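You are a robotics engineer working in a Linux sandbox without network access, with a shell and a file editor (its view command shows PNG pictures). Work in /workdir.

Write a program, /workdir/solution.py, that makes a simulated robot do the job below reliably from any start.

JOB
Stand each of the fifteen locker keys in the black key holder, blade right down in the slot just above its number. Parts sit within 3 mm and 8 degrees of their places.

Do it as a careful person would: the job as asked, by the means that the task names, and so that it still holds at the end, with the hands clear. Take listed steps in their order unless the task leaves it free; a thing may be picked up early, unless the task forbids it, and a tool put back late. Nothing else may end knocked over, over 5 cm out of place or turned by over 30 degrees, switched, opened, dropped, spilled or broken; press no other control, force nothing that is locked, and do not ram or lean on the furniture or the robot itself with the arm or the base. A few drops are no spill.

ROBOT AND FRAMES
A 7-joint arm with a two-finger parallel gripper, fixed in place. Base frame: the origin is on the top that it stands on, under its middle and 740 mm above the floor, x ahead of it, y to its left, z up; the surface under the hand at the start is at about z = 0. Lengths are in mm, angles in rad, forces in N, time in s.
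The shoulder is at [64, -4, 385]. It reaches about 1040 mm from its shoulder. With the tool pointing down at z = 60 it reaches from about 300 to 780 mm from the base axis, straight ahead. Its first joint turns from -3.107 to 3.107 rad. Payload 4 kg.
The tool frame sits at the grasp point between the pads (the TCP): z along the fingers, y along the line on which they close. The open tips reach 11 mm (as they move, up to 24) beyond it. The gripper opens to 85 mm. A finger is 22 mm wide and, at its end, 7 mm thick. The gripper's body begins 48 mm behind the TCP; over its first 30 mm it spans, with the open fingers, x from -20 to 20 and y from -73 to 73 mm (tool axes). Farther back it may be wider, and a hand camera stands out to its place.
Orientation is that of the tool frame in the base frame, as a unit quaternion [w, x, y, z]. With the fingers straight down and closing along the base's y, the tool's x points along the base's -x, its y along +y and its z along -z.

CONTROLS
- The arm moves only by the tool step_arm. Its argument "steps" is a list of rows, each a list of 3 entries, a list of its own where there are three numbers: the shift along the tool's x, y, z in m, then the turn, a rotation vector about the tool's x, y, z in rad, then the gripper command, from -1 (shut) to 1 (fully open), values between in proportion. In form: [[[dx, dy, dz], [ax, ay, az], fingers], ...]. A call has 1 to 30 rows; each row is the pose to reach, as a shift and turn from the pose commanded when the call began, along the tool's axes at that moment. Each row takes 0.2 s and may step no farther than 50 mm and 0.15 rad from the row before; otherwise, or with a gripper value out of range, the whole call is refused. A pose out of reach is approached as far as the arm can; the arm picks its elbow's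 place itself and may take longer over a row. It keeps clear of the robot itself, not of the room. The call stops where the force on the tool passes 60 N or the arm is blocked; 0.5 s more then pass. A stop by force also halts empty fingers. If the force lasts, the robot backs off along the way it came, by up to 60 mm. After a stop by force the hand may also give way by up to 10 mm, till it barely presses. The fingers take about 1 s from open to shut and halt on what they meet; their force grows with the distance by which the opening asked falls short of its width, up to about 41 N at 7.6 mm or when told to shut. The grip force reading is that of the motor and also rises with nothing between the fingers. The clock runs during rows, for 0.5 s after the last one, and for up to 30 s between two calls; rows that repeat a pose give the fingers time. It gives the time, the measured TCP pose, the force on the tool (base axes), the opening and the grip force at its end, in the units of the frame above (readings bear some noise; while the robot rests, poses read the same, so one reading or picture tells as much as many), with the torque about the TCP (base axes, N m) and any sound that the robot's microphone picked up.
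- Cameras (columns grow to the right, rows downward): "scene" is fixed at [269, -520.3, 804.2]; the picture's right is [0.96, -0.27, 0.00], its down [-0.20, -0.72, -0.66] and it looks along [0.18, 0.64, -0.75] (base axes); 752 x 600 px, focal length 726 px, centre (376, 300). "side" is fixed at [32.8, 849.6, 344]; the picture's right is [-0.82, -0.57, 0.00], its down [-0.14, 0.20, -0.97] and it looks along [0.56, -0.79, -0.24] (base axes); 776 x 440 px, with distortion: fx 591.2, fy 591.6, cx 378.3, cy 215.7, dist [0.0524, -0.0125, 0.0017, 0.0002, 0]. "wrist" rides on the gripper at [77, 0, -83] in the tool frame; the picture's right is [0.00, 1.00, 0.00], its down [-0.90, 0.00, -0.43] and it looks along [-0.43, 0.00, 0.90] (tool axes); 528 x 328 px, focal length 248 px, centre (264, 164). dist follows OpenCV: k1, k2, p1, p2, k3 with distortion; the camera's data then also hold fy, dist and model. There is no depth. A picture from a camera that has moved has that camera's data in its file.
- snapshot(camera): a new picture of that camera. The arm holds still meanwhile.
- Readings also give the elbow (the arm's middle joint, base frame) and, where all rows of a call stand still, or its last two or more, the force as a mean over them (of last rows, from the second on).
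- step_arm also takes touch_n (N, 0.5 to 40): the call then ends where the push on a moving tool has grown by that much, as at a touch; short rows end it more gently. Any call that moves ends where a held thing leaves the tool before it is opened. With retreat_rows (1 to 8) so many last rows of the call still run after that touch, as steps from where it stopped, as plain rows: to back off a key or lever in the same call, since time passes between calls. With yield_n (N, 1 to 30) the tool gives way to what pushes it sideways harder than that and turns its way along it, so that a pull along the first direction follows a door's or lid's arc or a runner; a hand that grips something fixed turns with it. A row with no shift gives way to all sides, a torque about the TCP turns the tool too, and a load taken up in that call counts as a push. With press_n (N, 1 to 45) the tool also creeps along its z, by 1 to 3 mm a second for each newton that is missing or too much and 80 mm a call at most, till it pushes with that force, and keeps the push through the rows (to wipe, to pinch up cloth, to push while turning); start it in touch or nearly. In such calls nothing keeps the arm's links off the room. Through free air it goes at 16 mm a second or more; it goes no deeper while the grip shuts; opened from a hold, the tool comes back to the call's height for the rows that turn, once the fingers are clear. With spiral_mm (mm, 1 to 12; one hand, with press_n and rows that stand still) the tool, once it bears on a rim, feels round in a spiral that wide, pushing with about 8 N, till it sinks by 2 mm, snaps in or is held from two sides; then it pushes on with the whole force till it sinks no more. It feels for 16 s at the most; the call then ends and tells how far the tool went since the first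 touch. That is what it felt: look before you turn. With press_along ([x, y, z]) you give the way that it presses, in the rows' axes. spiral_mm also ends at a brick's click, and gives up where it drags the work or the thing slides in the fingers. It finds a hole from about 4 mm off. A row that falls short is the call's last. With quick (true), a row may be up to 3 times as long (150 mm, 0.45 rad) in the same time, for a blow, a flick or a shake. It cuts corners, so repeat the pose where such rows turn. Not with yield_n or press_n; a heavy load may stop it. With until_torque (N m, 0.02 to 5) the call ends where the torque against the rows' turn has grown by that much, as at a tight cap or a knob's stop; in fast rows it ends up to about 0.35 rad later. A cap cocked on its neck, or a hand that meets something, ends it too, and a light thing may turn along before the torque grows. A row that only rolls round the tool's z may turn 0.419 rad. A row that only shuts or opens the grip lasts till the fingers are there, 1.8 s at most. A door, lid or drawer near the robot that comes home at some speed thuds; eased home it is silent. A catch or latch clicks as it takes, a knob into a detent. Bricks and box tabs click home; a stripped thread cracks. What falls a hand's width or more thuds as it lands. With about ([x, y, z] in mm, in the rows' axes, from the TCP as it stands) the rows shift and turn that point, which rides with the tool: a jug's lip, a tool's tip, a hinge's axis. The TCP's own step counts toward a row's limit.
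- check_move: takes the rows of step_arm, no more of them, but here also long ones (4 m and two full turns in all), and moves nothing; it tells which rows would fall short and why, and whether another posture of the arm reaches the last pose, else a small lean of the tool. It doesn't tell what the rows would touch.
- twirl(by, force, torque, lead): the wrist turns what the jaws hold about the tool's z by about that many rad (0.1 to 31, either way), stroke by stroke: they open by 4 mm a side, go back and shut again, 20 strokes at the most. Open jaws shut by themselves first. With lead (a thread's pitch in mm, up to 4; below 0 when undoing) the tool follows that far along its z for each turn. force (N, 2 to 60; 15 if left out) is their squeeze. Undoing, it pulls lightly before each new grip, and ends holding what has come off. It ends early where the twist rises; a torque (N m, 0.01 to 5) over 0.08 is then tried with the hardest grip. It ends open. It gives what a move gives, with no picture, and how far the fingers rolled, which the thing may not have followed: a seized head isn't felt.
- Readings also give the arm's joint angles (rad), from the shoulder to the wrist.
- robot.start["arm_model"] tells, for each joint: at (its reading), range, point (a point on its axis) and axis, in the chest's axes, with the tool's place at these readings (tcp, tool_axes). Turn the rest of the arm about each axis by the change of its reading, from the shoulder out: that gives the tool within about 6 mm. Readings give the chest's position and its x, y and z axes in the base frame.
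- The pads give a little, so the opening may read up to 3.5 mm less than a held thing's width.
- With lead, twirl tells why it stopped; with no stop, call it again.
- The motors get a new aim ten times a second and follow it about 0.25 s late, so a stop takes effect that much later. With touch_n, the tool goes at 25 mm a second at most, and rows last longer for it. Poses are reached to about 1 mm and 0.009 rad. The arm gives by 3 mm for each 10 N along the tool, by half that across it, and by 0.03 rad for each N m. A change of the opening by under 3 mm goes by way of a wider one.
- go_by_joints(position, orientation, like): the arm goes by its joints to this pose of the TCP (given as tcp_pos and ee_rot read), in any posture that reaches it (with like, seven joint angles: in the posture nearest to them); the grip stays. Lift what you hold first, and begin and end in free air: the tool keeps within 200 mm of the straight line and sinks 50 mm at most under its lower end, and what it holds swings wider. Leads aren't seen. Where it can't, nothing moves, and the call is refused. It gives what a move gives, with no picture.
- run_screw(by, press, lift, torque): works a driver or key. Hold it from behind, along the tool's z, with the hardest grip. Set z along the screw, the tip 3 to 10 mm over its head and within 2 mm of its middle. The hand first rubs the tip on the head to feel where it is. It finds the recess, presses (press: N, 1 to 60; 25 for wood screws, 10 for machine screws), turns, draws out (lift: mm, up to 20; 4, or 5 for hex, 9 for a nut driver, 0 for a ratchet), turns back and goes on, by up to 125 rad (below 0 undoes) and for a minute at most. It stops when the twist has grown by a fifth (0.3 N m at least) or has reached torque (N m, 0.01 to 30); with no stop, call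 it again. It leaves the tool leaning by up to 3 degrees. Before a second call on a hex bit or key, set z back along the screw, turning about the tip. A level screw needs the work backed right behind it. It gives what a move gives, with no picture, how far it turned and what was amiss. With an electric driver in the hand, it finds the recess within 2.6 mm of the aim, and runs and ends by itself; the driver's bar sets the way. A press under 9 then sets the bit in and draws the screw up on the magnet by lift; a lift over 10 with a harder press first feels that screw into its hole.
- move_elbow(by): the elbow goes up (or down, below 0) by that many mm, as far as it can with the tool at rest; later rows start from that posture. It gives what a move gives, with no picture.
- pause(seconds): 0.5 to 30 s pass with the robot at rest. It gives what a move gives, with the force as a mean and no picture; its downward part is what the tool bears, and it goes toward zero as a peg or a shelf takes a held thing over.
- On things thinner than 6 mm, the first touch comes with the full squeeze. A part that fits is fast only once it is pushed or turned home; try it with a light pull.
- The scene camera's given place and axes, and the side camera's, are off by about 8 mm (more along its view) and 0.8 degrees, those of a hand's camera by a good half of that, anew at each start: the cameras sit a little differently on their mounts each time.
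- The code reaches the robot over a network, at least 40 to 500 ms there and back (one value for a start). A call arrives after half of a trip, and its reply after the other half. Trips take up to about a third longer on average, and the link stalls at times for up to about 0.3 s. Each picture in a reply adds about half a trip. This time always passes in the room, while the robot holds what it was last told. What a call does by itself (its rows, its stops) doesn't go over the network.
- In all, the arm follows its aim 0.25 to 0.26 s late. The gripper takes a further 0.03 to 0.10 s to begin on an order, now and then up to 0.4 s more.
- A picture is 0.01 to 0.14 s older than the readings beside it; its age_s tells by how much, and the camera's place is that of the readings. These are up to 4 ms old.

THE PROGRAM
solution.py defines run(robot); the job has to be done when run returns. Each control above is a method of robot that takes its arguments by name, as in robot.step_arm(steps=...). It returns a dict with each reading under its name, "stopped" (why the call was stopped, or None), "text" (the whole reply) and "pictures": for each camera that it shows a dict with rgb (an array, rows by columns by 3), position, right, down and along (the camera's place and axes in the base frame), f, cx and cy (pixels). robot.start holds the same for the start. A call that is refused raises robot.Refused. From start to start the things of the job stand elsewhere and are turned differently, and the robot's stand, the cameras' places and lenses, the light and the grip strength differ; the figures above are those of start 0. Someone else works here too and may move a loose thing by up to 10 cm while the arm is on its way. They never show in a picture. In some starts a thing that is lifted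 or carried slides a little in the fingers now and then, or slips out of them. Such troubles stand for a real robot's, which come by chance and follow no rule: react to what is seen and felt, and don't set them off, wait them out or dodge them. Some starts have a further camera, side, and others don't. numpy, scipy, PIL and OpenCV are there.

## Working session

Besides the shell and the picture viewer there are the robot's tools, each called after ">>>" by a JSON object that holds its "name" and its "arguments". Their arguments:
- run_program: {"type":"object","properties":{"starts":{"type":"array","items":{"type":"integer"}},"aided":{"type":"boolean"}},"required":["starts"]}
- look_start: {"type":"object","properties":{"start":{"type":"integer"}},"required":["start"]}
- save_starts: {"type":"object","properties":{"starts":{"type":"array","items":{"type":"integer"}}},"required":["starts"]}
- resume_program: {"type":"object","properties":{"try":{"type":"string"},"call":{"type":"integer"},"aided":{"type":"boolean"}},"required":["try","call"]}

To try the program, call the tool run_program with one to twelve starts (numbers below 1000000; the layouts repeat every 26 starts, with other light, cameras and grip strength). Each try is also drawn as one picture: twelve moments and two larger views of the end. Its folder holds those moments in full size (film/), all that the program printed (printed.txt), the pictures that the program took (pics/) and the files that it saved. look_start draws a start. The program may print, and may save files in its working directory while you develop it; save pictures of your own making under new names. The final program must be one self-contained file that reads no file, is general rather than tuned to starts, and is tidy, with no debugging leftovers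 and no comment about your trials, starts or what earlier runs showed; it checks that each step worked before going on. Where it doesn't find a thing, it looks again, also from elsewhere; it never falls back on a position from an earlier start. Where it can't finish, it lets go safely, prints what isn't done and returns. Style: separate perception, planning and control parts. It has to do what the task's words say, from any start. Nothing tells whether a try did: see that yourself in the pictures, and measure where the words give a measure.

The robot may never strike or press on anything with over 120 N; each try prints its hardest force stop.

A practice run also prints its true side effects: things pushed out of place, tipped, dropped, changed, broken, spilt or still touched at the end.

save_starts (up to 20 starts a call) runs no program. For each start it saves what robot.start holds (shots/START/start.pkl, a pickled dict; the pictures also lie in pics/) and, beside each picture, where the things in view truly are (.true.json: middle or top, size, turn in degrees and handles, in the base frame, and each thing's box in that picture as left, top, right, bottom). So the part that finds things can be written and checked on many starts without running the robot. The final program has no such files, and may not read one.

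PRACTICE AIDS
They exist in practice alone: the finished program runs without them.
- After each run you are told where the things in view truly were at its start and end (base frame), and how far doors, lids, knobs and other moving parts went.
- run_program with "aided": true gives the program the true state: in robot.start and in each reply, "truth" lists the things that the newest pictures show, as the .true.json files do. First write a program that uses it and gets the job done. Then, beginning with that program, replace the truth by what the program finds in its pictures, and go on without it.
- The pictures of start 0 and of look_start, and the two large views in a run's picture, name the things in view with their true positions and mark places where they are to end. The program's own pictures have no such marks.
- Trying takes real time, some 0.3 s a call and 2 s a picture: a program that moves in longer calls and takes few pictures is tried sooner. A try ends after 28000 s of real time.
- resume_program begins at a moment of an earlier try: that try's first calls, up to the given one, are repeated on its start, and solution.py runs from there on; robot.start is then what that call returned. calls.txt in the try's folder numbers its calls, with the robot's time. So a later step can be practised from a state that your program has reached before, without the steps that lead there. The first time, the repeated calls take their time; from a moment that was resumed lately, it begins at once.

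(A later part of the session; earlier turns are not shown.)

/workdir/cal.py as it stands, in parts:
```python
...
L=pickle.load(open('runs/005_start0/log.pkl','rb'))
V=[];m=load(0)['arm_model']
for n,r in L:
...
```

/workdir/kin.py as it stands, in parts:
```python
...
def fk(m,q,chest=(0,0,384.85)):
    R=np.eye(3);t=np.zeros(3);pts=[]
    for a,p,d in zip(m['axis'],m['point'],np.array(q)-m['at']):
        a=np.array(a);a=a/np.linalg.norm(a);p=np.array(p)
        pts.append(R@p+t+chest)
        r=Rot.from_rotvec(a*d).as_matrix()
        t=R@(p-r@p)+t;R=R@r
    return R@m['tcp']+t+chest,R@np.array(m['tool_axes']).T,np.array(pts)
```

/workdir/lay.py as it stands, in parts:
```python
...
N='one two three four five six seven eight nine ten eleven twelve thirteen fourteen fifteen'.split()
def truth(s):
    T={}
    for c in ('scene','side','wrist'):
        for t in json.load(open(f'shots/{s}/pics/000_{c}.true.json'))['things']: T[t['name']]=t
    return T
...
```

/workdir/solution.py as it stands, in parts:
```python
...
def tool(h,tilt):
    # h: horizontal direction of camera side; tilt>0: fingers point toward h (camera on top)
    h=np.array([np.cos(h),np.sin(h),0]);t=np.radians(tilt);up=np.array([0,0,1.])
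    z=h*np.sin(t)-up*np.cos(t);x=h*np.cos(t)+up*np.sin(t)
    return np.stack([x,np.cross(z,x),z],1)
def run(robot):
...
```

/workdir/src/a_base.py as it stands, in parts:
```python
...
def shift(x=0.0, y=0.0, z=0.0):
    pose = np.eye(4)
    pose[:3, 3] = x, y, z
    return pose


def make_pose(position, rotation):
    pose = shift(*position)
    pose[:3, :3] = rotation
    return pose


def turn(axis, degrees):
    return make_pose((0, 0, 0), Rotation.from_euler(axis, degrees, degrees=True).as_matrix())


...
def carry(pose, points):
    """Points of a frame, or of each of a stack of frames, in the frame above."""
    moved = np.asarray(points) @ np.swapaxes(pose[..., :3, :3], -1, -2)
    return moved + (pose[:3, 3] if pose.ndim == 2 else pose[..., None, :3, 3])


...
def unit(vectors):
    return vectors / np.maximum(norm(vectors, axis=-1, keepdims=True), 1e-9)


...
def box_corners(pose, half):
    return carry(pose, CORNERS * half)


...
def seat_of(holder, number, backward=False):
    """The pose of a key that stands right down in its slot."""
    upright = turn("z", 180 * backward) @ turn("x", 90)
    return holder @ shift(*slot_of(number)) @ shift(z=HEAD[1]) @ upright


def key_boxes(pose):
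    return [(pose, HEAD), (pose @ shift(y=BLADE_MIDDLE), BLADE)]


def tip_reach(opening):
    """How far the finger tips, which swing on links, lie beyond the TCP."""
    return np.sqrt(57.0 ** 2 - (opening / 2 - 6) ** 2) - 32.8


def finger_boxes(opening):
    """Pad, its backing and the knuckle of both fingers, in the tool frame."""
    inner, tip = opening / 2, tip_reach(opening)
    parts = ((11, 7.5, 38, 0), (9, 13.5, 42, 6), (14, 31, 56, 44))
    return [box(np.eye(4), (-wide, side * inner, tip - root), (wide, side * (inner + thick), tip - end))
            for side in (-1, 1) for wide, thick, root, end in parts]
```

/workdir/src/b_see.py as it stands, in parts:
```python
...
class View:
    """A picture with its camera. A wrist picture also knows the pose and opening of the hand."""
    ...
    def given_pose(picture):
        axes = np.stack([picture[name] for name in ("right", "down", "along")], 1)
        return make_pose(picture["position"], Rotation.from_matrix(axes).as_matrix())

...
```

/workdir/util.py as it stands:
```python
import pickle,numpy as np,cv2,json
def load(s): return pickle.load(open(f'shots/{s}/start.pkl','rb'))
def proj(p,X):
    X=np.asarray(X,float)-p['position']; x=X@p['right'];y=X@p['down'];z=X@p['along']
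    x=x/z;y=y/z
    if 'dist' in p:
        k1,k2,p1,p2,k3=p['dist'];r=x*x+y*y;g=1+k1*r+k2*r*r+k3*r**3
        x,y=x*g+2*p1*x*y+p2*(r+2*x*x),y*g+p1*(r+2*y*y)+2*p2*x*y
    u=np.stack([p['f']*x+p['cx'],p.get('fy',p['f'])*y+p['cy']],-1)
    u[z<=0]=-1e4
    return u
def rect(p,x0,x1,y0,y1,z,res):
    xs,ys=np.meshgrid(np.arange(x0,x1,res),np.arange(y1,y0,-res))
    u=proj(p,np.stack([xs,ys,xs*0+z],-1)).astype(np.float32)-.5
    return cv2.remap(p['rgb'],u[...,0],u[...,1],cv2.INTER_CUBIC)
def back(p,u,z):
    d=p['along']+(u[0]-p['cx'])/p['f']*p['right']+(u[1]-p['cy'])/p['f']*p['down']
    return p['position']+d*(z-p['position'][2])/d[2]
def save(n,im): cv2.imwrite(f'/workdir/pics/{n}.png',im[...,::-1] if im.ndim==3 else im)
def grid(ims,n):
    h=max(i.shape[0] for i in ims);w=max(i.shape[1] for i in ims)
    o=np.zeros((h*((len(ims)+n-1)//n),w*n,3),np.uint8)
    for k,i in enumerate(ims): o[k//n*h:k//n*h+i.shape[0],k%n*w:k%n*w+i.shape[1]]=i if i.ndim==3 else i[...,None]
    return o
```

View /workdir/pics/b.png

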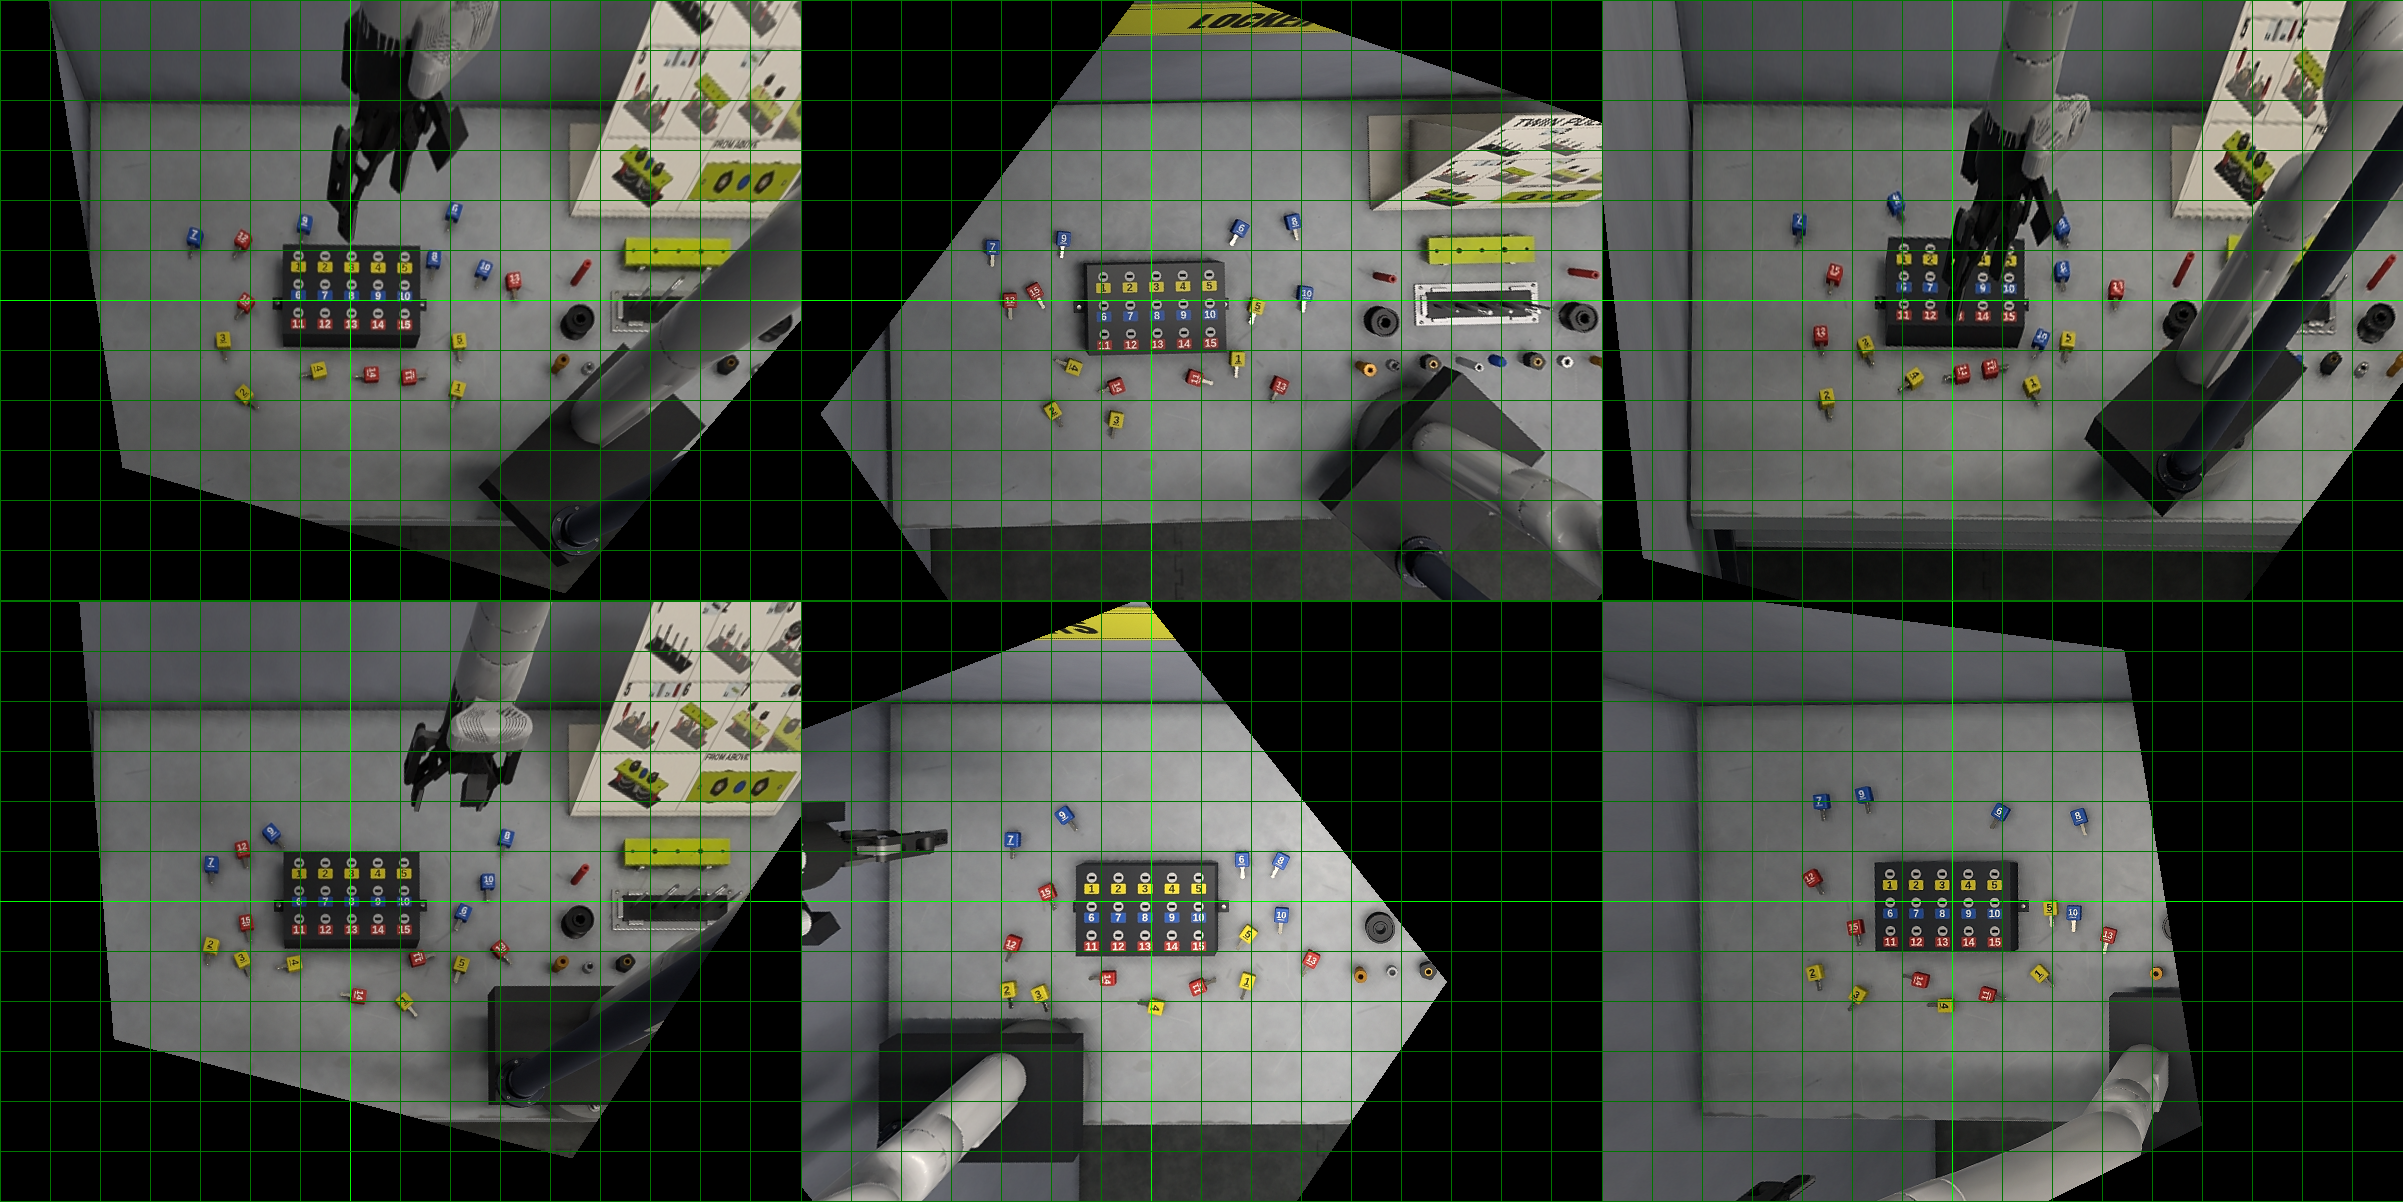

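```bash
cd /workdir; cat > src/c_plan.py <<'E'

# ======================================================================================
# Planning
# ======================================================================================

# The robot's stand in the base frame: foot, plate, the arm's column and the mast.
STAND = (((-112, -112, 0), (112, 112, 50)), ((-116, -137, 48), (116, 218, 85)),
         ((8, -52, 80), (112, 52, 440)), ((-98, 128, 80), (-22, 204, 1400)))
# The holder is screwed to the bench, so the room is known from it: two walls and the sign boards.
WALLS = (((-2000, 385, -99), (2000, 900, 2000)), ((-1000, -2000, -99), (-510, 900, 2000)),
         ((430, 165, -99), (2000, 400, 260)))
NEXT_WORKPLACE = (((405, -175, -99), (520, 165, 12)), ((515, -175, -99), (2000, 165, 50)))
WORKPLACE = ((-400, -340), (330, 260))

HOVER = 55.0  # height over a grasp from which the hand goes straight down
ENTRY = 66.0  # height over its seat at which a key clears the standing ones
AIM = BLADE_LENGTH + 7  # height over its seat at which a key is lined up
PAD_GAP = 1.3  # between the pads' lowest corner and what a key lies on
JAW_SLACK = 12.0  # opening beyond the width of a grasp
RELEASE = 2 * HEAD[0] + 9  # opening that frees a key between its neighbours
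STANDING_LEANS = (28, 32, 36, 40, 44)


class Arm:
    """Kinematics of the arm, for whole stacks of postures at once."""

    SWIVELS = np.radians([0, 12, -12, 25, -25, 40, -40, 55, -55, 72, -72])

    def __init__(self, start):
        model = start["arm_model"]
        chest = make_pose(start["chest position"], np.transpose(start["chest axes"]))
        self.limits = np.array(model["range"]).T
        self.axes = unit(np.array(model["axis"]) @ chest[:3, :3].T)
        self.points = carry(chest, model["point"])
        self.tool = chest @ make_pose(model["tcp"], np.transpose(model["tool_axes"]))
        self.tool, self.points, self.axes = self.forward(-np.array(model["at"]))
        self.shoulder = np.array([*self.points[0, :2], self.points[1, 2]])
        self.upper, self.fore, self.hand = np.diff([*self.points[1::2, 2], self.tool[2, 3]])

    def forward(self, joints):
        """The tool's pose, and a point and the axis of each joint."""
        pose = np.broadcast_to(np.eye(4), joints.shape[:-1] + (4, 4))
        points, axes = [], []
        for point, axis, angle in zip(self.points, self.axes, np.moveaxis(joints, -1, 0)):
            points.append(pose[..., :3, :3] @ point + pose[..., :3, 3])
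            axes.append(pose[..., :3, :3] @ axis)
            screw = np.zeros((4, 4))
            screw[:3, :3], screw[:3, 3] = np.cross(np.eye(3), axis), np.cross(point, axis)
            angle = np.asarray(angle)[..., None, None]
            pose = pose @ (np.eye(4) + np.sin(angle) * screw + (1 - np.cos(angle)) * (screw @ screw))
        return pose @ self.tool, np.stack(points, -2), np.stack(axes, -2)

    def settle(self, joints, targets, rounds=3):
        """Draws postures onto their target poses. Returns them and which of them arrived."""
        for remaining in range(rounds, -1, -1):
            tools, points, axes = self.forward(joints)
            twist = np.cross(tools[:, :3, :3], targets[:, :3, :3], axis=1).sum(2) / 2
            error = np.concatenate([(targets - tools)[:, :3, 3] / 300, twist], 1)
            if not remaining:
                return joints, norm(error, axis=1) < 0.004
            effects = np.concatenate([np.cross(axes, tools[:, None, :3, 3] - points) / 300, axes], 2)
            damped = effects.transpose(0, 2, 1) @ effects + 1e-3 * np.eye(6)
            joints = joints + (effects @ np.linalg.solve(damped, error[..., None]))[..., 0].clip(-0.4, 0.4)

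    def postures(self, targets):
        """For each target pose, one posture per place of the elbow and bend of the wrist, and its cost."""
        swivels = np.tile(np.repeat(self.SWIVELS, 2), len(targets))
        bends = np.resize([1.0, -1.0], len(swivels))
        each = np.repeat(targets, 2 * len(self.SWIVELS), axis=0)
        wrist = each[:, :3, 3] - self.hand * each[:, :3, 2] - self.shoulder
        span = norm(wrist, axis=1, keepdims=True)
        line = wrist / span
        up = unit((0, 0, 1) - line * line[:, 2:])
        out = np.cos(swivels)[:, None] * up + np.sin(swivels)[:, None] * np.cross(line, up)
        rise = np.arccos(np.clip((self.upper ** 2 + span ** 2 - self.fore ** 2) / (2 * self.upper * span), -1, 1))
        upper = np.cos(rise) * line + np.sin(rise) * out
        fore = unit(wrist - self.upper * upper)
        ahead = np.where((upper * wrist)[:, :2].sum(1) < 0, -1, 1)
        joints = np.zeros((len(each), 7))
        joints[:, 0] = np.arctan2(ahead * upper[:, 1], ahead * upper[:, 0])
        joints[:, 1] = ahead * np.arccos(upper[:, 2].clip(-1, 1))
        frame = Rotation.from_euler("ZY", joints[:, :2])
        fore = frame.apply(fore, inverse=True)
        joints[:, 2], joints[:, 3] = -np.arctan2(fore[:, 1], fore[:, 0]), np.arccos(fore[:, 2].clip(-1, 1))
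        frame = frame * Rotation.from_euler("ZY", joints[:, 2:4] * (-1, 1))
        rest = frame.inv().as_matrix() @ each[:, :3, :3] @ self.tool[:3, :3].T
        joints[:, 4] = -np.arctan2(bends * rest[:, 1, 2], bends * rest[:, 0, 2])
        joints[:, 5] = bends * np.arccos(rest[:, 2, 2].clip(-1, 1))
        joints[:, 6] = -np.arctan2(bends * rest[:, 2, 1], -bends * rest[:, 2, 0])
        valid = self.leeway(joints).min(1) > 0.05
        joints[valid], valid[valid.copy()] = self.settle(joints[valid], each[valid])
        leeway = self.leeway(joints)
        cost = (0.7 * swivels ** 2 + 6 * np.maximum(0.4 - leeway, 0).sum(1)
                + 4 * np.maximum(0.45 - np.abs(joints[:, 5]), 0))
        cost[~valid | (leeway.min(1) < 0.1) | (joints[:, 3] < 0.25)] = np.inf
        return joints.reshape(len(targets), -1, 7), cost.reshape(len(targets), -1)

    def leeway(self, joints):
        return np.minimum(joints - self.limits[0], self.limits[1] - joints)


def travel(one, other):
    """The cost of going from one posture to another."""
    steps = np.abs(one - other)
    return 0.5 * steps.max(-1) + 0.1 * steps.sum(-1)


def surface_points(pose, half, spacing):
    lines = [np.linspace(-1, 1, int(np.ceil(2 * size / spacing)) + 1) for size in half]
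    points = np.array(list(product(*lines)))
    return carry(pose, points[np.abs(points).max(1) == 1] * half)


def box_distance(points, pose, half):
    outside = np.abs((points - pose[:3, 3]) @ pose[:3, :3]) - half
    return norm(np.maximum(outside, 0), axis=-1) + np.minimum(outside.max(-1), 0)


@dataclass
class Thing:
    """Something coloured on the bench that has not been read as a key."""
    colour: int
    place: np.ndarray


@dataclass
class World:
    """What is known of the bench: the poses of loose and of standing keys by number, and other things."""
    holder: np.ndarray
    mount: np.ndarray
    loose: dict = field(default_factory=dict)
    standing: dict = field(default_factory=dict)
    things: list = field(default_factory=list)

    @property
    def bench(self):
        return self.holder[2, 3] - HOLDER_HEIGHT

    def holder_boxes(self):
        return [box(self.holder, *HOLDER_BODY)] + [(pose, HEAD) for pose in self.standing.values()]

    def fixtures(self):
        return [box(np.eye(4), *part) for part in STAND] + [box(self.holder, *wall) for wall in WALLS]

    def obstacles(self, without=None):
        boxes = self.fixtures() + self.holder_boxes() + [box(self.holder, *HOLDER_LUGS)]
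        boxes += [part for number, pose in self.loose.items() if number != without for part in key_boxes(pose)]
        boxes += [box(shift(*thing.place[:2], self.bench), (-15, -15, 0), (15, 15, 40)) for thing in self.things]
        begin = carry(inv(self.holder), self.loose[without][:3, 3])[0] + 55 if without in self.loose else 0
        return boxes + [box(self.holder, (max(low[0], begin), *low[1:]), (max(high[0], begin), *high[1:]))
                        for low, high in NEXT_WORKPLACE]


@dataclass
class Grasp:
    """The tool's pose in a key's frame, and the width between the jaws."""
    tool: np.ndarray
    width: float
    cost: float = 0.0


def pinch(spin, lean, middle, width, cost):
    """A grasp with the pads' lowest corner just over the bench and their end centred at `middle`."""
    tilt = np.radians(lean)
    end = shift(y=middle, z=PAD_GAP + 11 * abs(np.sin(tilt)) - HEAD[2])
    down = turn("z", spin) @ turn("x", 180 - lean) @ turn("z", -90)
    return Grasp(end @ down @ shift(z=-tip_reach(width)), width, cost)


def standing_grasps():
    """Grasps that leave the blade and the foot of the head free to go into the holder."""
    return [pinch(0, lean, 11 * np.cos(np.radians(lean)) - 10.5, 2 * HEAD[0], abs(lean - 36) / 25)
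            for lean in STANDING_LEANS]


def shifting_grasps():
    """Grasps across or along a key that will do to lay it elsewhere."""
    across, along = (0, 2 * HEAD[0], 0.0), (-BLADE[1], 2 * HEAD[1] + BLADE_LENGTH, 2.5)
    ways = [(spin + skew, *across[:2], abs(skew) / 8) for spin in (0, 180) for skew in (0, 10, -10, 20, -20)]
    ways += [(spin, *along) for spin in (90, -90)]
    return [pinch(spin, lean, middle, width, cost + (lean / 45) ** 2)
            for spin, middle, width, cost in ways for lean in range(-56, 41, 8)]


@dataclass
class Transfer:
    """How to take a key and where to bring it, with the postures for hovering over both places."""
    grasp: Grasp
    take_joints: np.ndarray
    goal: np.ndarray
    goal_joints: np.ndarray
    into_holder: bool
    cost: float


def inspection_pose(holder, seat):
    """Where a held key is looked at over its slot: with no label of its colour behind it."""
    backward = seat[:3, 2] @ holder[:3, 1] > 0
    return shift(z=AIM + 4 * backward) @ seat @ shift(z=26 * backward)


class Planner:
    """Chooses views, grasps and routes that the arm can reach without touching anything."""

    LINK_RADIUS = 58.0

    def __init__(self, arm, world):
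        self.arm, self.world = arm, world

    def hand_balls(self, opening, held=None):
        """Centres and radii of balls that wrap the hand and a held key, in the tool frame."""
        def block(low, high):
            return surface_points(*box(np.eye(4), low, high), 16)

        knuckle = opening / 2 + 40
        groups = [(surface_points(*part, 7), 0) for part in finger_boxes(opening)]
        groups += [(block((-16, -knuckle, -56), (16, knuckle, -40)), 3), (block((-18, -70, -88), (18, 70, -58)), 4),
                   (block((-51, -17, -120), (-32, 17, -84)), 5), (block((40, -44, -160), (76, 44, -143)), 8),
                   (carry(self.world.mount, [(0, 0, -15)]), 24), ([(0, 0, -z) for z in range(115, 240, 20)], 47)]
        if held is not None:
            groups += [(surface_points(*part, 8), 0) for part in key_boxes(held)]
        return (np.concatenate([points for points, _ in groups]),
                np.concatenate([np.full(len(points), radius) for points, radius in groups]))

    def hand_clearance(self, tools, opening, obstacles, held=None, enough=25.0):
        """For each tool pose, the room round the hand, and the height of its lowest point over the bench."""
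        centres, radii = self.hand_balls(opening, held)
        centres = carry(tools, centres)
        undersides = centres[..., 2] - radii
        room = np.full(undersides.shape, enough)
        for pose, half in obstacles:
            near = box_distance(tools[:, :3, 3] - 110 * tools[:, :3, 2], pose, half) < 200 + enough
            near = near[:, None] & (undersides < box_corners(pose, half)[:, 2].max() + enough)
            room[near] = np.minimum(room[near], box_distance(centres[near], pose, half) - radii[near.nonzero()[1]])
        return room.min(1), undersides.min(1) - self.world.bench

    def arm_clearance(self, joints):
        """For each posture, the room round the arm's links."""
        tools, points, _ = self.arm.forward(joints)
        shoulder, elbow, wrist = (points[:, index, None] for index in (1, 3, 5))
        shares = np.linspace(0, 1, 6)[:, None]
        upper = shoulder + shares * (elbow - shoulder)
        hand = wrist + shares * (tools[:, None, :3, 3] - wrist)
        links = np.concatenate([upper[:, 2:], elbow + shares * (wrist - elbow), hand[:, 1:2]], 1)
        room = [box_distance(links, *fixture).min(1) for fixture in self.world.fixtures()]
        room.append(links[..., 2].min(1) - 85)
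        room.append(norm(upper[:, :, None] - hand[:, None], axis=-1).min((1, 2)) - 100)
        return np.min(room, 0) - self.LINK_RADIUS

    def reach(self, strokes, opening, obstacles, least=2.0):
        """Postures for the first pose of each stroke, a short run of tool poses, and the cost of the run."""
        strokes = np.asarray(strokes)
        joints, cost = self.arm.postures(strokes[:, 0])
        for index in range(strokes.shape[1] - 1, -1, -1):
            alive = np.flatnonzero(np.isfinite(cost).any(1))
            if not len(alive):
                break
            room, height = self.hand_clearance(strokes[alive, index], opening, obstacles)
            postures, extra = self.arm.postures(strokes[alive, index]) if index else (joints[alive], 0 * cost[alive].clip(0, 0))
            extra += np.where((room < least) | (height < 0.5), np.inf, 0.2 * np.maximum(9 - room, 0))[:, None]
            extra[np.abs(postures - joints[alive]).max(2) > 0.7] = np.inf
            usable = np.isfinite(extra + cost[alive])
            room = self.arm_clearance(postures[usable])
            extra[usable] += np.where(room < 8, np.inf, 0.02 * np.maximum(40 - room, 0))
            cost[alive] += extra
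        return joints, cost / np.sqrt(strokes.shape[1])

    def view(self, now, target, sights, spins=range(0, 360, 30)):
        """A tool pose and posture that show a target to the wrist camera, or None.

        A sight is the camera's distance, its bearing from the target in the holder frame, its slant
        from the vertical and a cost; a spin is the turn of the picture against the holder's numbers.
        """
        at_target = make_pose(target, self.world.holder[:3, :3])
        options = list(product(sights, spins))
        tools = np.array([at_target @ turn("z", bearing) @ turn("y", slant) @ turn("z", spin - bearing)
                          @ shift(z=distance) @ turn("x", 180 - 9) @ inv(self.world.mount)
                          for (distance, bearing, slant, _), spin in options])
        joints, cost = self.reach(tools[:, None], 70, self.world.obstacles(), least=15)
        cost += np.array([sight[3] for sight, _ in options])[:, None] + travel(joints, now)
        cost[tools[:, 2, 3] < self.world.bench + 70] = np.inf
        best = np.unravel_index(cost.argmin(), cost.shape)
        return (tools[best[0]], joints[best]) if np.isfinite(cost[best]) else None

    def take(self, poses, grasps, obstacles):
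        """Hovering postures and costs for pairs of a key's pose and a grasp of one width."""
        strokes = [[shift(z=HOVER) @ pose @ grasp.tool, pose @ grasp.tool] for pose, grasp in zip(poses, grasps)]
        joints, cost = self.reach(strokes, grasps[0].width + JAW_SLACK, obstacles)
        return joints, cost + np.array([[grasp.cost] for grasp in grasps])

    def insert(self, number, grasps, obstacles):
        """For each grasp: the seats, the postures over them and the costs of putting a key in its slot."""
        seats = [seat_of(self.world.holder, number, backward) for backward in (False, True)]
        strokes = [[pose @ grasp.tool for pose in (shift(z=ENTRY) @ seat, inspection_pose(self.world.holder, seat), seat)]
                   for grasp in grasps for seat in seats]
        joints, cost = self.reach(strokes, RELEASE, obstacles)
        cost[1::2] += 4
        return np.repeat(seats, cost.shape[1], 0), joints.reshape(len(grasps), -1, 7), cost.reshape(len(grasps), -1)

    def to_holder(self, now, number):
        """The transfer that stands a loose key in its slot in one grasp, or None."""
        grasps, obstacles = standing_grasps(), self.world.obstacles(without=number)
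        take_joints, take_cost = self.take([self.world.loose[number]] * len(grasps), grasps, obstacles)
        if not np.isfinite(take_cost).any():
            return None
        seats, seat_joints, seat_cost = self.insert(number, grasps, obstacles)
        cost = ((take_cost + travel(take_joints, now))[:, :, None] + seat_cost[:, None]
                + 1.5 * travel(take_joints[:, :, None], seat_joints[:, None]))
        way, first, second = np.unravel_index(cost.argmin(), cost.shape)
        if not np.isfinite(cost.min()):
            return None
        return Transfer(grasps[way], take_joints[way, first], seats[second], seat_joints[way, second], True, cost.min())

    def free_patches(self, near, obstacles, count=12):
        """Places on the bench with room round them, well within reach and not far from a given one."""
        (left, front), (right, back) = WORKPLACE
        places = carry(self.world.holder, [(x, y, HEAD[2] - HOLDER_HEIGHT)
                                           for x in range(left, right, 30) for y in range(front, back, 30)])
        room = np.min([box_distance(places, *obstacle) for obstacle in obstacles], 0)
        radius = norm((places - self.arm.shoulder)[:, :2], axis=1)
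        cost = norm(places - near, axis=1) + 3 * np.maximum(np.abs(radius - 470) - 90, 0) - 5 * room.clip(0, 80)
        chosen = []
        for index in np.argsort(cost):
            if len(chosen) < count and room[index] > 50 and all(norm(places[index] - other) > 70 for other in chosen):
                chosen.append(places[index])
        return chosen

    def lay(self, number, near, obstacles):
        """Flat poses from which a key can go to its slot, with the postures that take it and their costs."""
        grasps = standing_grasps()
        _, seat_joints, seat_cost = self.insert(number, grasps, obstacles)
        seat_cost = seat_cost + np.array([[grasp.cost] for grasp in grasps])
        best = np.unravel_index(seat_cost.argmin(), seat_cost.shape)
        poses = np.array([shift(*place) @ turn("z", spin)
                          for place in self.free_patches(near, obstacles) for spin in range(0, 360, 30)])
        joints, cost = self.take(poses, [grasps[best[0]]] * len(poses), obstacles)
        cost += seat_cost[best] + travel(joints, seat_joints[best])
        usable = np.isfinite(cost).any(1)
        return poses[usable], joints[usable], cost[usable]

    def to_bench(self, now, number):
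        """The transfer that lays a loose key where it can be taken for its slot, or None."""
        pose, obstacles = self.world.loose[number], self.world.obstacles(without=number)
        takes, every = [], shifting_grasps()
        for width in {grasp.width for grasp in every}:
            grasps = [grasp for grasp in every if grasp.width == width]
            joints, cost = self.take([pose] * len(grasps), grasps, obstacles)
            takes += [take for take in zip(grasps, joints, cost + travel(joints, now)) if np.isfinite(take[2]).any()]
        takes.sort(key=lambda take: take[2].min())
        return self.lay_down(number, pose[:3, 3], takes[:3], obstacles) if takes else None

    def lay_down(self, number, near, takes, obstacles):
        """The best way to the bench from some takes, each a grasp with its postures and their costs."""
        poses, next_joints, next_cost = self.lay(number, near, obstacles)
        transfers = []
        for grasp, take_joints, take_cost in takes if len(poses) else ():
            joints, cost = self.take(poses, [grasp] * len(poses), obstacles)
            cost += (next_cost[:, None] + travel(joints[:, :, None], next_joints[:, None])).min(2) - grasp.cost
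            cost = cost[..., None] + take_cost + 1.5 * travel(joints[:, :, None], take_joints)
            place, second, first = np.unravel_index(cost.argmin(), cost.shape)
            if np.isfinite(cost.min()):
                transfers.append(Transfer(grasp, take_joints[first], poses[place], joints[place, second], False, cost.min()))
        return min(transfers, key=lambda transfer: transfer.cost, default=None)

    def route(self, start, goal, opening, held=None):
        """Postures by which the arm gets from one posture to another in free air, or None."""
        obstacles = self.world.obstacles()

        def spare(joints):
            room, height = self.hand_clearance(self.arm.forward(joints)[0], opening, obstacles, held)
            return np.stack([room - 18, height - 45, self.arm_clearance(joints) - 20,
                             100 * self.arm.leeway(joints).min(1) - 5], 1)

        ends = np.array([start, goal])
        end_places, end_spare = self.arm.forward(ends)[0][:, :3, 3], np.minimum(spare(ends) - 3, 0)

        def is_free(path):
            joints = np.concatenate([np.linspace(one, other, 2 + int(norm(other - one) / 0.04))
                                     for one, other in zip(path, path[1:])])
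            for some in (joints[::7], joints):
                away = norm(self.arm.forward(some)[0][:, None, :3, 3] - end_places, axis=-1)
                allowed = np.minimum(end_spare + 0.1 * away[..., None], 0).min(1)
                if (spare(some) < allowed).any():
                    return False
            return True

        for path in self.paths(start, goal):
            if is_free(path):
                return self.in_legs(path)
        return None

    def paths(self, start, goal):
        """Ever more roundabout chains of postures, first those that keep the tool over the straight line."""
        ends = self.arm.forward(np.array([start, goal]))[0][:, :3, 3]
        if self.strays(start, goal) < 1:
            yield np.array([start, goal])
        legs = 2 + int(np.abs(goal - start).max() / 1.6)
        for lift, shares in product((0, 30, 70, 130, 220), (np.arange(1, legs) / legs, np.linspace(0.05, 0.95, legs + 2))):
            joints = start + shares[:, None] * (goal - start)
            targets = self.arm.forward(joints)[0]
            targets[:, :3, 3] = ends[0] + shares[:, None] * (ends[1] - ends[0]) + (0, 0, lift)
            yield np.array([start, *self.arm.settle(joints, targets, 6)[0], goal])
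        random = np.random.default_rng(0)
        for spread in np.linspace(0.0, 1.0, 120):
            joints = np.array([start, (start + goal) / 2 + random.normal(0, spread, 7), goal])
            joints[:, 1] -= random.uniform(0, 0.5, 3)
            yield np.array([start, *joints, goal])

    def strays(self, start, goal):
        """How far a move by the joints takes the tool off the straight line, as a share of what is welcome."""
        places = self.arm.forward(np.linspace(start, goal, 15))[0][:, :3, 3]
        aside = norm(places - np.linspace(places[0], places[-1], 15), axis=1).max()
        return max(aside / 110, (places[[0, -1], 2].min() - places[:, 2].min()) / 35)

    def in_legs(self, path):
        """The postures of a path after its first, with more between them where the tool would stray far."""
        legs = []
        for start, goal in zip(path, path[1:]):
            legs += [goal] if self.strays(start, goal) < 1 else self.in_legs([start, (start + goal) / 2, goal])
        return legs

E
cat > simplan.py <<'E'
exec(''.join(open(f'src/{n}.py').read() for n in ('a_base','b_see','c_plan')))
from util import load
from lay import truth,N
import pickle,time,sys
np.set_printoptions(precision=2,suppress=True,linewidth=170)
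H=pickle.load(open('holders.pkl','rb'))
def desc(g):
    z=g.tool[:3,2];y=g.tool[:3,1];return f"s{np.degrees(np.arctan2(y[1],y[0])):.0f}l{np.degrees(np.arcsin(-g.tool[2,0])):.0f}"
def sim(s,rng=None):
    d=load(s);arm=Arm(d);q=np.array(d['joint angles']);T=truth(s)
    w=World(H[s],inv(arm.forward(q)[0])@View.given_pose(d['pictures']['wrist']));P=Planner(arm,w)
    for n in NUMBERS:
        t=T[f'locker {N[n-1]} key'];w.loose[n]=shift(*t['centre'])@turn('z',t['yaw'])@shift(y=12)
    if rng:
        for n in NUMBERS:
            for _ in range(50):
                a=rng.uniform(0,6.3);r=rng.uniform(30,100);K=shift(r*np.cos(a),r*np.sin(a))@w.loose[n]@turn('z',rng.uniform(-40,40))
                pts=np.concatenate([surface_points(*b,5) for b in key_boxes(K)])
                if min(box_distance(pts,*o).min() for o in w.obstacles(n))>12: w.loose[n]=K;break
    out=[];t0=time.time();tot=0;legs=0
    def go(g,op,held=None):
        nonlocal q,tot,legs
        r=P.route(q,g,op,held)
        if r is None: out.append('NOROUTE');r=[g]
        if len(r)>4: out.append(f'r{len(r)}')
        for x in r: tot+=np.abs(x-q).max();q=x;legs+=1
    for rnd in range(3):
      for n in sorted(w.loose):
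        for k in range(3):
            t=P.to_holder(q,n) or P.to_bench(q,n)
            if t is None: out.append(f'{n}:FAIL({norm(w.loose[n][:2,3]-(60,0)):.0f})');break
            out.append(f"{n}{'' if t.into_holder else '*'}:{desc(t.grasp)}{'B' if t.into_holder and t.goal[:3,2]@w.holder[:3,1]>0 else ''}/{t.cost:.0f}")
            go(t.take_joints,t.grasp.width+12);del w.loose[n]
            go(t.goal_joints,t.grasp.width,inv(t.grasp.tool))
            if t.into_holder: w.standing[n]=t.goal;break
            w.loose[n]=t.goal
    print(s,'LEFT' if w.loose else 'ok',list(w.loose),f'{time.time()-t0:.0f}s travel {tot:.0f} legs {legs}',' '.join(out),flush=True)
if __name__=='__main__':
  for s in eval(sys.argv[1]): sim(s,np.random.default_rng(s+int(sys.argv[2])) if len(sys.argv)>2 else None)
E
export OMP_NUM_THREADS=1 OPENBLAS_NUM_THREADS=1; python3 simplan.py 'range(0,13)' > o1 2>&1 & python3 simplan.py 'range(13,26)' > o2 2>&1; wait; cat o1 o2
```

```text
0 ok [] 6s travel 75 legs 169 1:s-0l36/5 2:s-0l32/5 r5 r5 3*:s-0l-16/6 r5 3:s-0l36/4 r5 r5 4:s-0l36/4 r6 r5 5:s-0l36/5 6:s-0l36/5 7*:s90l-24/10 7:s-0l36/4 r5 r6 8:s-0l28/6 r6 9*:s-0l-16/7 r5 9:s-0l36/4 r5 r6 10:s-0l28/5 r5 r6 11:s-0l32/5 r6 12*:s-0l-32/6 r5 12:s-0l36/3 r5 r5 13:s-0l36/5 14:s-0l28/6 r5 r5 15*:s-0l-16/7 r6 r5 15:s-0l28/5 r6
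1 ok [] 7s travel 77 legs 160 1:s-0l40/5 2*:s-0l-24/6 2:s-0l36/4 r5 r5 3*:s-0l-24/6 r5 3:s-0l36/4 r5 r5 4:s-0l28/4 r5 5:s-0l36/5 6*:s-0l-40/7 6:s-0l36/5 r6 7*:s-90l32/10 7:s-0l36/4 r6 8*:s-90l-16/9 8:s-0l36/5 r6 9*:s-0l-24/6 r5 9:s-0l36/4 r5 r5 10:s-0l28/6 r6 11:s-0l36/5 r6 12*:s90l-16/9 12:s-0l36/4 r5 13:s-0l36/5 r6 14:s-0l28/6 r5 r5 15:s-0l28/6 r6 r6
2 ok [] 7s travel 73 legs 150 1:s-0l32/5 NOROUTE 2:s-0l32/5 r5 r5 3:s-0l32/5 r5 4:s-0l28/6 5:s-0l40/8 6*:s-0l0/6 r6 6:s-0l32/4 7*:s10l-24/7 7:s-0l36/4 r5 r5 8:s-0l28/5 r6 9*:s180l16/7 r5 9:s-0l28/6 r6 10:s-0l28/7 r5 11:s-0l36/5 r6 12*:s-0l-8/6 r5 12:s-0l36/4 r5 r5 13:s-0l36/5 r6 r5 14*:s-0l-8/6 r5 14:s-0l32/4 r5 15:s-0l28/7 r6 r6
3 ok [] 5s travel 73 legs 157 1:s-0l32/5 r6 2*:s-0l-8/4 2:s-0l36/3 r5 3:s-0l32/5 r6 r6 4:s-0l28/8 r6 5:s-0l32/6 r6 6:s-0l28/5 r6 r6 7*:s-90l24/9 r5 7:s-0l36/3 r5 8:s-0l36/5 r6 r6 9*:s180l16/7 9:s-0l36/4 r6 10:s-0l28/6 r6 r6 11:s-0l36/4 12*:s-0l-40/6 12:s-0l32/4 r5 r5 13:s-0l28/5 14:s-0l28/5 r6 r5 15:s-0l28/7 r6
4 ok [] 7s travel 69 legs 148 1:s-0l32/6 2:s-0l28/4 r5 3*:s-0l0/5 r5 r5 3:s-0l36/4 4:s-0l32/5 NOROUTE r6 5:s-0l36/5 r6 6:s-0l36/5 r6 r6 7*:s-0l-48/7 7:s-0l36/4 r5 r5 8:s-0l28/6 r6 9*:s20l-40/9 9:s-0l36/4 r5 r5 10:s-0l32/5 r6 11:s-0l36/5 r6 12*:s10l-32/7 12:s-0l36/3 r5 13:s-0l36/5 r5 14:s-0l32/4 r5 r5 15*:s-10l-8/8 15:s-0l36/4 r6
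5 ok [] 6s travel 78 legs 177 1:s-0l36/6 2*:s-0l-8/6 2:s-0l36/3 r5 3:s-0l32/4 r5 r5 4:s-0l32/5 r6 5:s-0l36/5 r5 6:s-0l32/5 r6 r6 7*:s-90l40/10 r6 r5 7:s-0l36/4 r5 8:s-0l28/6 r6 9*:s-0l-24/7 9:s-0l36/5 r5 r5 10:s-0l32/5 r6 r6 11:s-0l32/5 r6 12*:s-90l24/9 r5 r5 12:s-0l36/4 r5 r5 13:s-0l44/6 r5 14:s-0l40/4 r5 r5 15*:s-0l-32/7 r5 r5 15:s-0l36/4 r5 r5
6 ok [] 5s travel 72 legs 138 1:s-0l32/5 r5 2:s-0l28/5 r5 r5 3*:s-0l-8/5 3:s-0l36/4 r5 r5 4:s-0l28/5 5:s-0l36/5 6:s-0l28/5 r6 r6 7*:s10l-32/7 7:s-0l36/4 r5 r5 8:s-0l28/5 r6 9*:s-0l-40/6 9:s-0l32/4 r5 10:s-0l36/5 11:s-0l36/5 12*:s-90l32/10 r5 r5 12:s-0l36/4 r5 13:s-0l28/5 14:s-0l28/6 15*:s-90l8/9 r5 15:s-0l36/4
7 ok [] 6s travel 76 legs 152 1:s-0l32/5 r6 2*:s10l-24/6 2:s-0l36/4 r5 3*:s-0l-32/5 3:s-0l36/4 4:s-0l28/6 r5 5:s-0l36/5 6:s-0l28/7 r6 7*:s-90l24/9 7:s-0l36/3 r5 8:s-0l36/5 r6 r6 9*:s-0l-24/7 9:s-0l36/4 r5 r6 10:s-0l32/6 r6 r6 11:s-0l32/5 12*:s20l-48/9 12:s-0l36/4 r5 r5 13:s-0l36/4 14:s-0l28/5 r5 r5 15*:s-0l-24/8 r6 15:s-0l32/5 r6
8 ok [] 6s travel 73 legs 164 1:s-0l36/5 r5 2*:s-0l-8/5 2:s-0l36/3 r5 3*:s-0l-32/6 r5 3:s-0l36/4 r5 4:s-0l28/4 r5 r5 5:s-0l36/4 6:s-0l36/5 r6 r6 7*:s20l-48/9 7:s-0l36/4 r5 r6 8:s-0l32/5 9*:s-0l-16/7 r6 9:s-0l36/4 r5 10:s-0l36/5 r6 11:s-0l36/5 r6 12*:s10l-40/8 r5 12:s-0l36/4 r5 r5 13:s-0l36/5 14:s-0l28/5 r5 r5 15*:s-0l-24/7 r5 r5 15:s-0l32/4 r5
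9 ok [] 10s travel 75 legs 143 1:s-0l32/5 NOROUTE 2*:s-0l-24/5 2:s-0l36/4 r5 r5 3*:s-0l-16/6 3:s-0l36/4 r5 r5 4:s-0l28/4 r5 r5 5:s-0l28/6 r5 6:s-0l36/5 7*:s20l-40/9 7:s-0l32/4 r5 r5 8:s-0l28/6 r6 9*:s180l16/7 r5 9:s-0l36/5 r5 10:s-0l32/5 r5 11:s-0l28/5 r5 12*:s-0l-24/6 12:s-0l36/4 r5 13:s-0l36/5 NOROUTE 14:s-0l28/6 r5 r5 15*:s-0l-8/7 r6 15:s-0l28/4 r6
10 ok [] 6s travel 71 legs 145 1:s-0l36/4 r5 2*:s-0l-8/4 2:s-0l36/3 r5 3:s-0l32/5 r6 4:s-0l32/4 r5 r5 5:s-0l36/5 6:s-0l28/5 r6 7*:s90l-24/10 r5 7:s-0l36/4 r5 8:s-0l28/5 9*:s-0l-40/7 9:s-0l32/4 r5 10:s-0l36/5 r6 r6 11:s-0l36/5 r6 12*:s-0l8/5 r6 12:s-0l36/3 r6 13:s-0l36/5 14:s-0l28/6 r6 r6 15*:s-90l16/8 r5 15:s-0l36/4
11 ok [] 8s travel 80 legs 155 1:s-0l32/5 2*:s-90l16/8 2:s-0l36/4 r6 3*:s-0l-16/5 3:s-0l36/4 4*:s90l-24/7 4:s-0l36/4 r5 5:s-0l36/4 r5 r5 6:s-0l36/4 r6 7*:s20l-40/9 7:s-0l36/4 8:s-0l32/6 r6 9*:s-0l-24/7 r6 9:s-0l36/4 r5 10:s-0l36/5 r6 11*:s-90l8/8 11:s-0l40/4 12*:s-0l-32/6 12:s-0l40/4 r5 13:s-0l36/5 r6 14:s-0l28/7 15*:s-0l-16/6 r6 r5 15:s-0l36/4 r5 r6
12 LEFT [1, 2, 3] 7s travel 64 legs 98 1:FAIL(444) 2:FAIL(124) 3:FAIL(105) 4:s-0l36/6 r5 5:s-0l32/5 6:s-0l36B/11 r6 7:s-0l32B/10 r6 8*:s180l-8/11 8:s-0l40B/10 9:s-0l28/7 r6 10:s-0l32/6 r6 r6 11*:s180l16/11 r5 11:s-0l40B/9 12:s-0l44B/9 r6 13*:s180l0/11 13:s-0l40B/10 14:s-0l32/7 15:s-0l32/5 1:FAIL(444) 2:FAIL(124) 3:FAIL(105) 1:FAIL(444) 2:FAIL(124) 3:FAIL(105)
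13 ok [] 7s travel 72 legs 151 1:s-0l40/5 2:s-0l28/7 r6 3:s-0l28/5 r5 r5 4:s-0l28/6 5:s-0l32/5 6:s-0l36/6 r6 7*:s-0l-32/6 r5 7:s-0l36/4 r5 r5 8:s-0l36/6 r6 9*:s-0l-24/6 r5 9:s-0l36/4 r5 r5 10:s-0l28/6 r6 11:s-0l36/5 NOROUTE 12*:s10l-32/8 12:s-0l36/4 r5 r5 13*:s-0l16/6 r6 13:s-0l32/4 14:s-0l28/5 r5 r5 15*:s-0l-16/8 r6 r5 15:s-0l28/5 r6
14 ok [] 8s travel 75 legs 167 1:s-0l36/5 r5 r5 2*:s-0l0/6 2:s-0l36/4 3:s-0l32/5 r6 r6 4:s-0l32/4 r5 r5 5:s-0l36/5 6:s-0l36/6 r6 7*:s90l-24/9 r5 7:s-0l36/4 r5 8:s-0l32/6 NOROUTE r6 9*:s-0l-24/6 r5 9:s-0l36/4 r5 r5 10:s-0l28/6 11:s-0l28/6 r6 r6 12*:s-0l-40/6 12:s-0l36/4 r5 r5 13:s-0l36/5 r6 r6 14*:s-0l0/5 r5 14:s-0l36/3 r5 15*:s90l0/9 r6 r5 15:s-0l28/4 r6
15 ok [] 6s travel 73 legs 165 1:s-0l36/5 2*:s-0l-32/6 2:s-0l36/4 r5 r5 3:s-0l32/5 r5 r5 4:s-0l28/4 r5 r5 5:s-0l36/5 r6 6:s-0l28/5 r6 7*:s-0l-48/7 7:s-0l32/4 r5 8:s-0l32/6 r6 9*:s-0l-32/7 r5 r5 9:s-0l36/4 r5 10:s-0l32/5 r6 11:s-0l36/5 r6 12*:s10l-24/7 12:s-0l32/4 r5 13:s-0l32/5 r6 r6 14:s-0l28/5 r5 15*:s-90l16/8 r5 r5 15:s-0l36/4 r5 r5
16 ok [] 8s travel 79 legs 170 1:s-0l36/5 2*:s-0l-24/6 2:s-0l36/4 r5 r5 3*:s-0l-16/6 r5 3:s-0l36/4 r5 r5 4:s-0l28/6 r6 5:s-0l36/5 6:s-0l36/6 r6 r6 7*:s-0l-24/6 7:s-0l36/4 r5 r5 8:s-0l28/6 r6 r6 9*:s-0l-24/7 9:s-0l36/4 r5 r5 10:s-0l28/6 r6 r6 11:s-0l36/5 r6 12*:s20l-24/8 12:s-0l36/4 r5 13:s-0l28/6 14*:s-0l0/6 r5 14:s-0l32/3 r5 15*:s180l16/8 r5 r5 15:s-0l28/6 r6
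17 ok [] 7s travel 73 legs 140 1:s-0l36/5 2:s-0l28/4 r5 r5 3*:s-0l0/5 3:s-0l32/4 r5 4:s-0l28/6 r6 5:s-0l36/5 6:s-0l36/5 r6 7*:s-0l-32/6 7:s-0l28/4 r5 8:s-0l36/6 9*:s90l-16/9 r6 9:s-0l36/4 NOROUTE 10:s-0l32/5 11:s-0l36/5 r6 12*:s-0l-48/7 12:s-0l32/4 r5 r5 13:s-0l36/5 r6 14:s-0l28/5 r5 15*:s90l-16/9 r6 15:s-0l32/4 r5 r5
18 ok [] 10s travel 67 legs 143 1:s-0l36/4 2*:s-0l-24/6 r5 2:s-0l32/4 r5 r5 3:s-0l32/5 r5 r5 4:s-0l28/5 r5 5:s-0l36/5 6:s-0l36/5 7*:s10l-40/7 7:s-0l32/4 r5 r5 8:s-0l36/6 NOROUTE 9*:s-0l-16/6 9:s-0l36/4 NOROUTE 10:s-0l28/5 r10 11:s-0l36/5 r6 12*:s10l-32/7 12:s-0l36/4 r5 r5 13:s-0l36/5 14:s-0l28/6 r5 r5 15*:s-0l-16/7 r6 15:s-0l28/5 r6
19 ok [] 6s travel 76 legs 156 1:s-0l32/5 2*:s-0l-16/5 2:s-0l40/4 r5 r5 3:s-0l32/4 r6 4:s-0l28/7 r5 r5 5*:s-0l32/7 r6 5:s-0l32/4 6:s-0l28/6 r6 r6 7*:s-0l-48/6 7:s-0l36/4 r6 8:s-0l28/6 r6 r6 9*:s-0l-16/6 9:s-0l36/4 r6 10:s-0l28/6 r6 11:s-0l36/5 12*:s-0l-40/6 12:s-0l36/4 r5 r5 13:s-0l32/5 14:s-0l28/5 r6 r5 15*:s-0l-16/7 r6 15:s-0l28/5 r6
20 ok [] 5s travel 67 legs 149 1:s-0l36/6 r6 r5 2:s-0l28/4 r5 r5 3:s-0l32/4 r5 r5 4:s-0l28/5 5:s-0l36/4 6:s-0l36/4 r5 7*:s10l-40/8 r5 7:s-0l36/4 r5 r5 8*:s-0l8/6 8:s-0l36/3 9*:s20l-40/9 r5 9:s-0l36/4 r5 10:s-0l36/5 11:s-0l32/6 12*:s-90l32/9 12:s-0l36/4 r6 13:s-0l44/5 r5 r5 14:s-0l28/6 r6 15*:s-0l-32/7 r5 15:s-0l36/4 r5
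21 ok [] 7s travel 78 legs 145 1:s-0l40/5 r5 2:s-0l36/5 r6 3:s-0l32/6 4:s-0l28/6 r6 r5 5:s-0l28/7 6:s-0l32/6 7*:s-0l-24/6 7:s-0l36/4 r5 r5 8:s-0l32/6 9*:s180l16/8 r5 9:s-0l28/6 r6 10:s-0l28/7 11:s-0l28/5 r6 12*:s-0l-8/6 r6 12:s-0l32/4 r5 13:s-0l36/6 r6 14*:s-0l-8/6 r5 14:s-0l28/4 r5 r6 15*:s10l8/9 15:s-0l28/6 r6
22 ok [] 6s travel 76 legs 163 1:s-0l28/6 2*:s-0l-8/6 r7 2:s-0l36/3 r5 3:s-0l28/5 r5 4:s-0l36/5 r6 5:s-0l36/5 r5 6:s-0l32/5 r6 r6 7*:s-0l-32/7 r5 7:s-0l36/4 r5 r5 8:s-0l28/6 9*:s-0l-32/7 r6 9:s-0l32/5 r5 10:s-0l28/5 r5 11:s-0l36/5 r6 12*:s-0l-40/6 12:s-0l36/4 r5 r5 13:s-0l44/5 r5 14:s-0l28/5 r5 r5 15*:s-0l-32/7 r5 r5 15:s-0l36/4 r5 r5
23 ok [] 7s travel 73 legs 150 1:s-0l32/5 2*:s-0l-16/5 2:s-0l36/4 r5 3:s-0l28/5 r5 r5 4:s-0l32/5 r5 5:s-0l28/5 r5 6:s-0l28/5 r6 7*:s-90l32/10 r5 NOROUTE 7:s-0l36/4 r5 r5 8:s-0l28/6 r6 9*:s180l16/7 9:s-0l36/5 r5 10:s-0l32/5 r6 r6 11:s-0l32/6 r6 12*:s10l-48/8 12:s-0l32/4 r5 13:s-0l36/5 14:s-0l28/5 r5 r5 15*:s-0l-32/6 15:s-0l32/4 r5 r5
24 ok [] 8s travel 69 legs 168 1:s-0l32/5 2:s-0l32/5 r5 r5 3*:s-0l-16/6 r5 3:s-0l36/4 r5 r5 4:s-0l28/5 r6 5:s-0l28/5 NOROUTE 6*:s90l0/9 6:s-0l36/4 r5 7*:s-0l-32/7 r5 r5 7:s-0l36/4 r5 8:s-0l28/6 r6 9*:s-0l-24/6 r5 r5 9:s-0l36/4 r5 r5 10:s-0l32/7 r6 r6 11:s-0l36/5 r6 12*:s-0l-16/5 12:s-0l36/3 r5 13:s-0l36/5 r6 14:s-0l28/6 r5 r5 15*:s-0l-16/7 r6 15:s-0l28/4 r6
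25 ok [] 7s travel 72 legs 163 1:s-0l32/5 r5 2*:s10l-16/7 2:s-0l32/4 r5 3*:s-0l0/5 r5 3:s-0l36/4 r6 4:s-0l28/8 5:s-0l36/5 6*:s-0l0/7 r5 6:s-0l36/4 r5 7*:s-0l-32/6 r5 7:s-0l36/4 r5 r5 8:s-0l32/6 r6 9*:s-0l-24/6 9:s-0l36/4 r5 r5 10:s-0l28/6 r6 11:s-0l36/5 r6 12*:s-0l-32/6 12:s-0l36/3 r5 r5 13:s-0l36/5 r6 14:s-0l28/4 r5 r5 15*:s-0l-16/7 r6 15:s-0l28/4 r6
```

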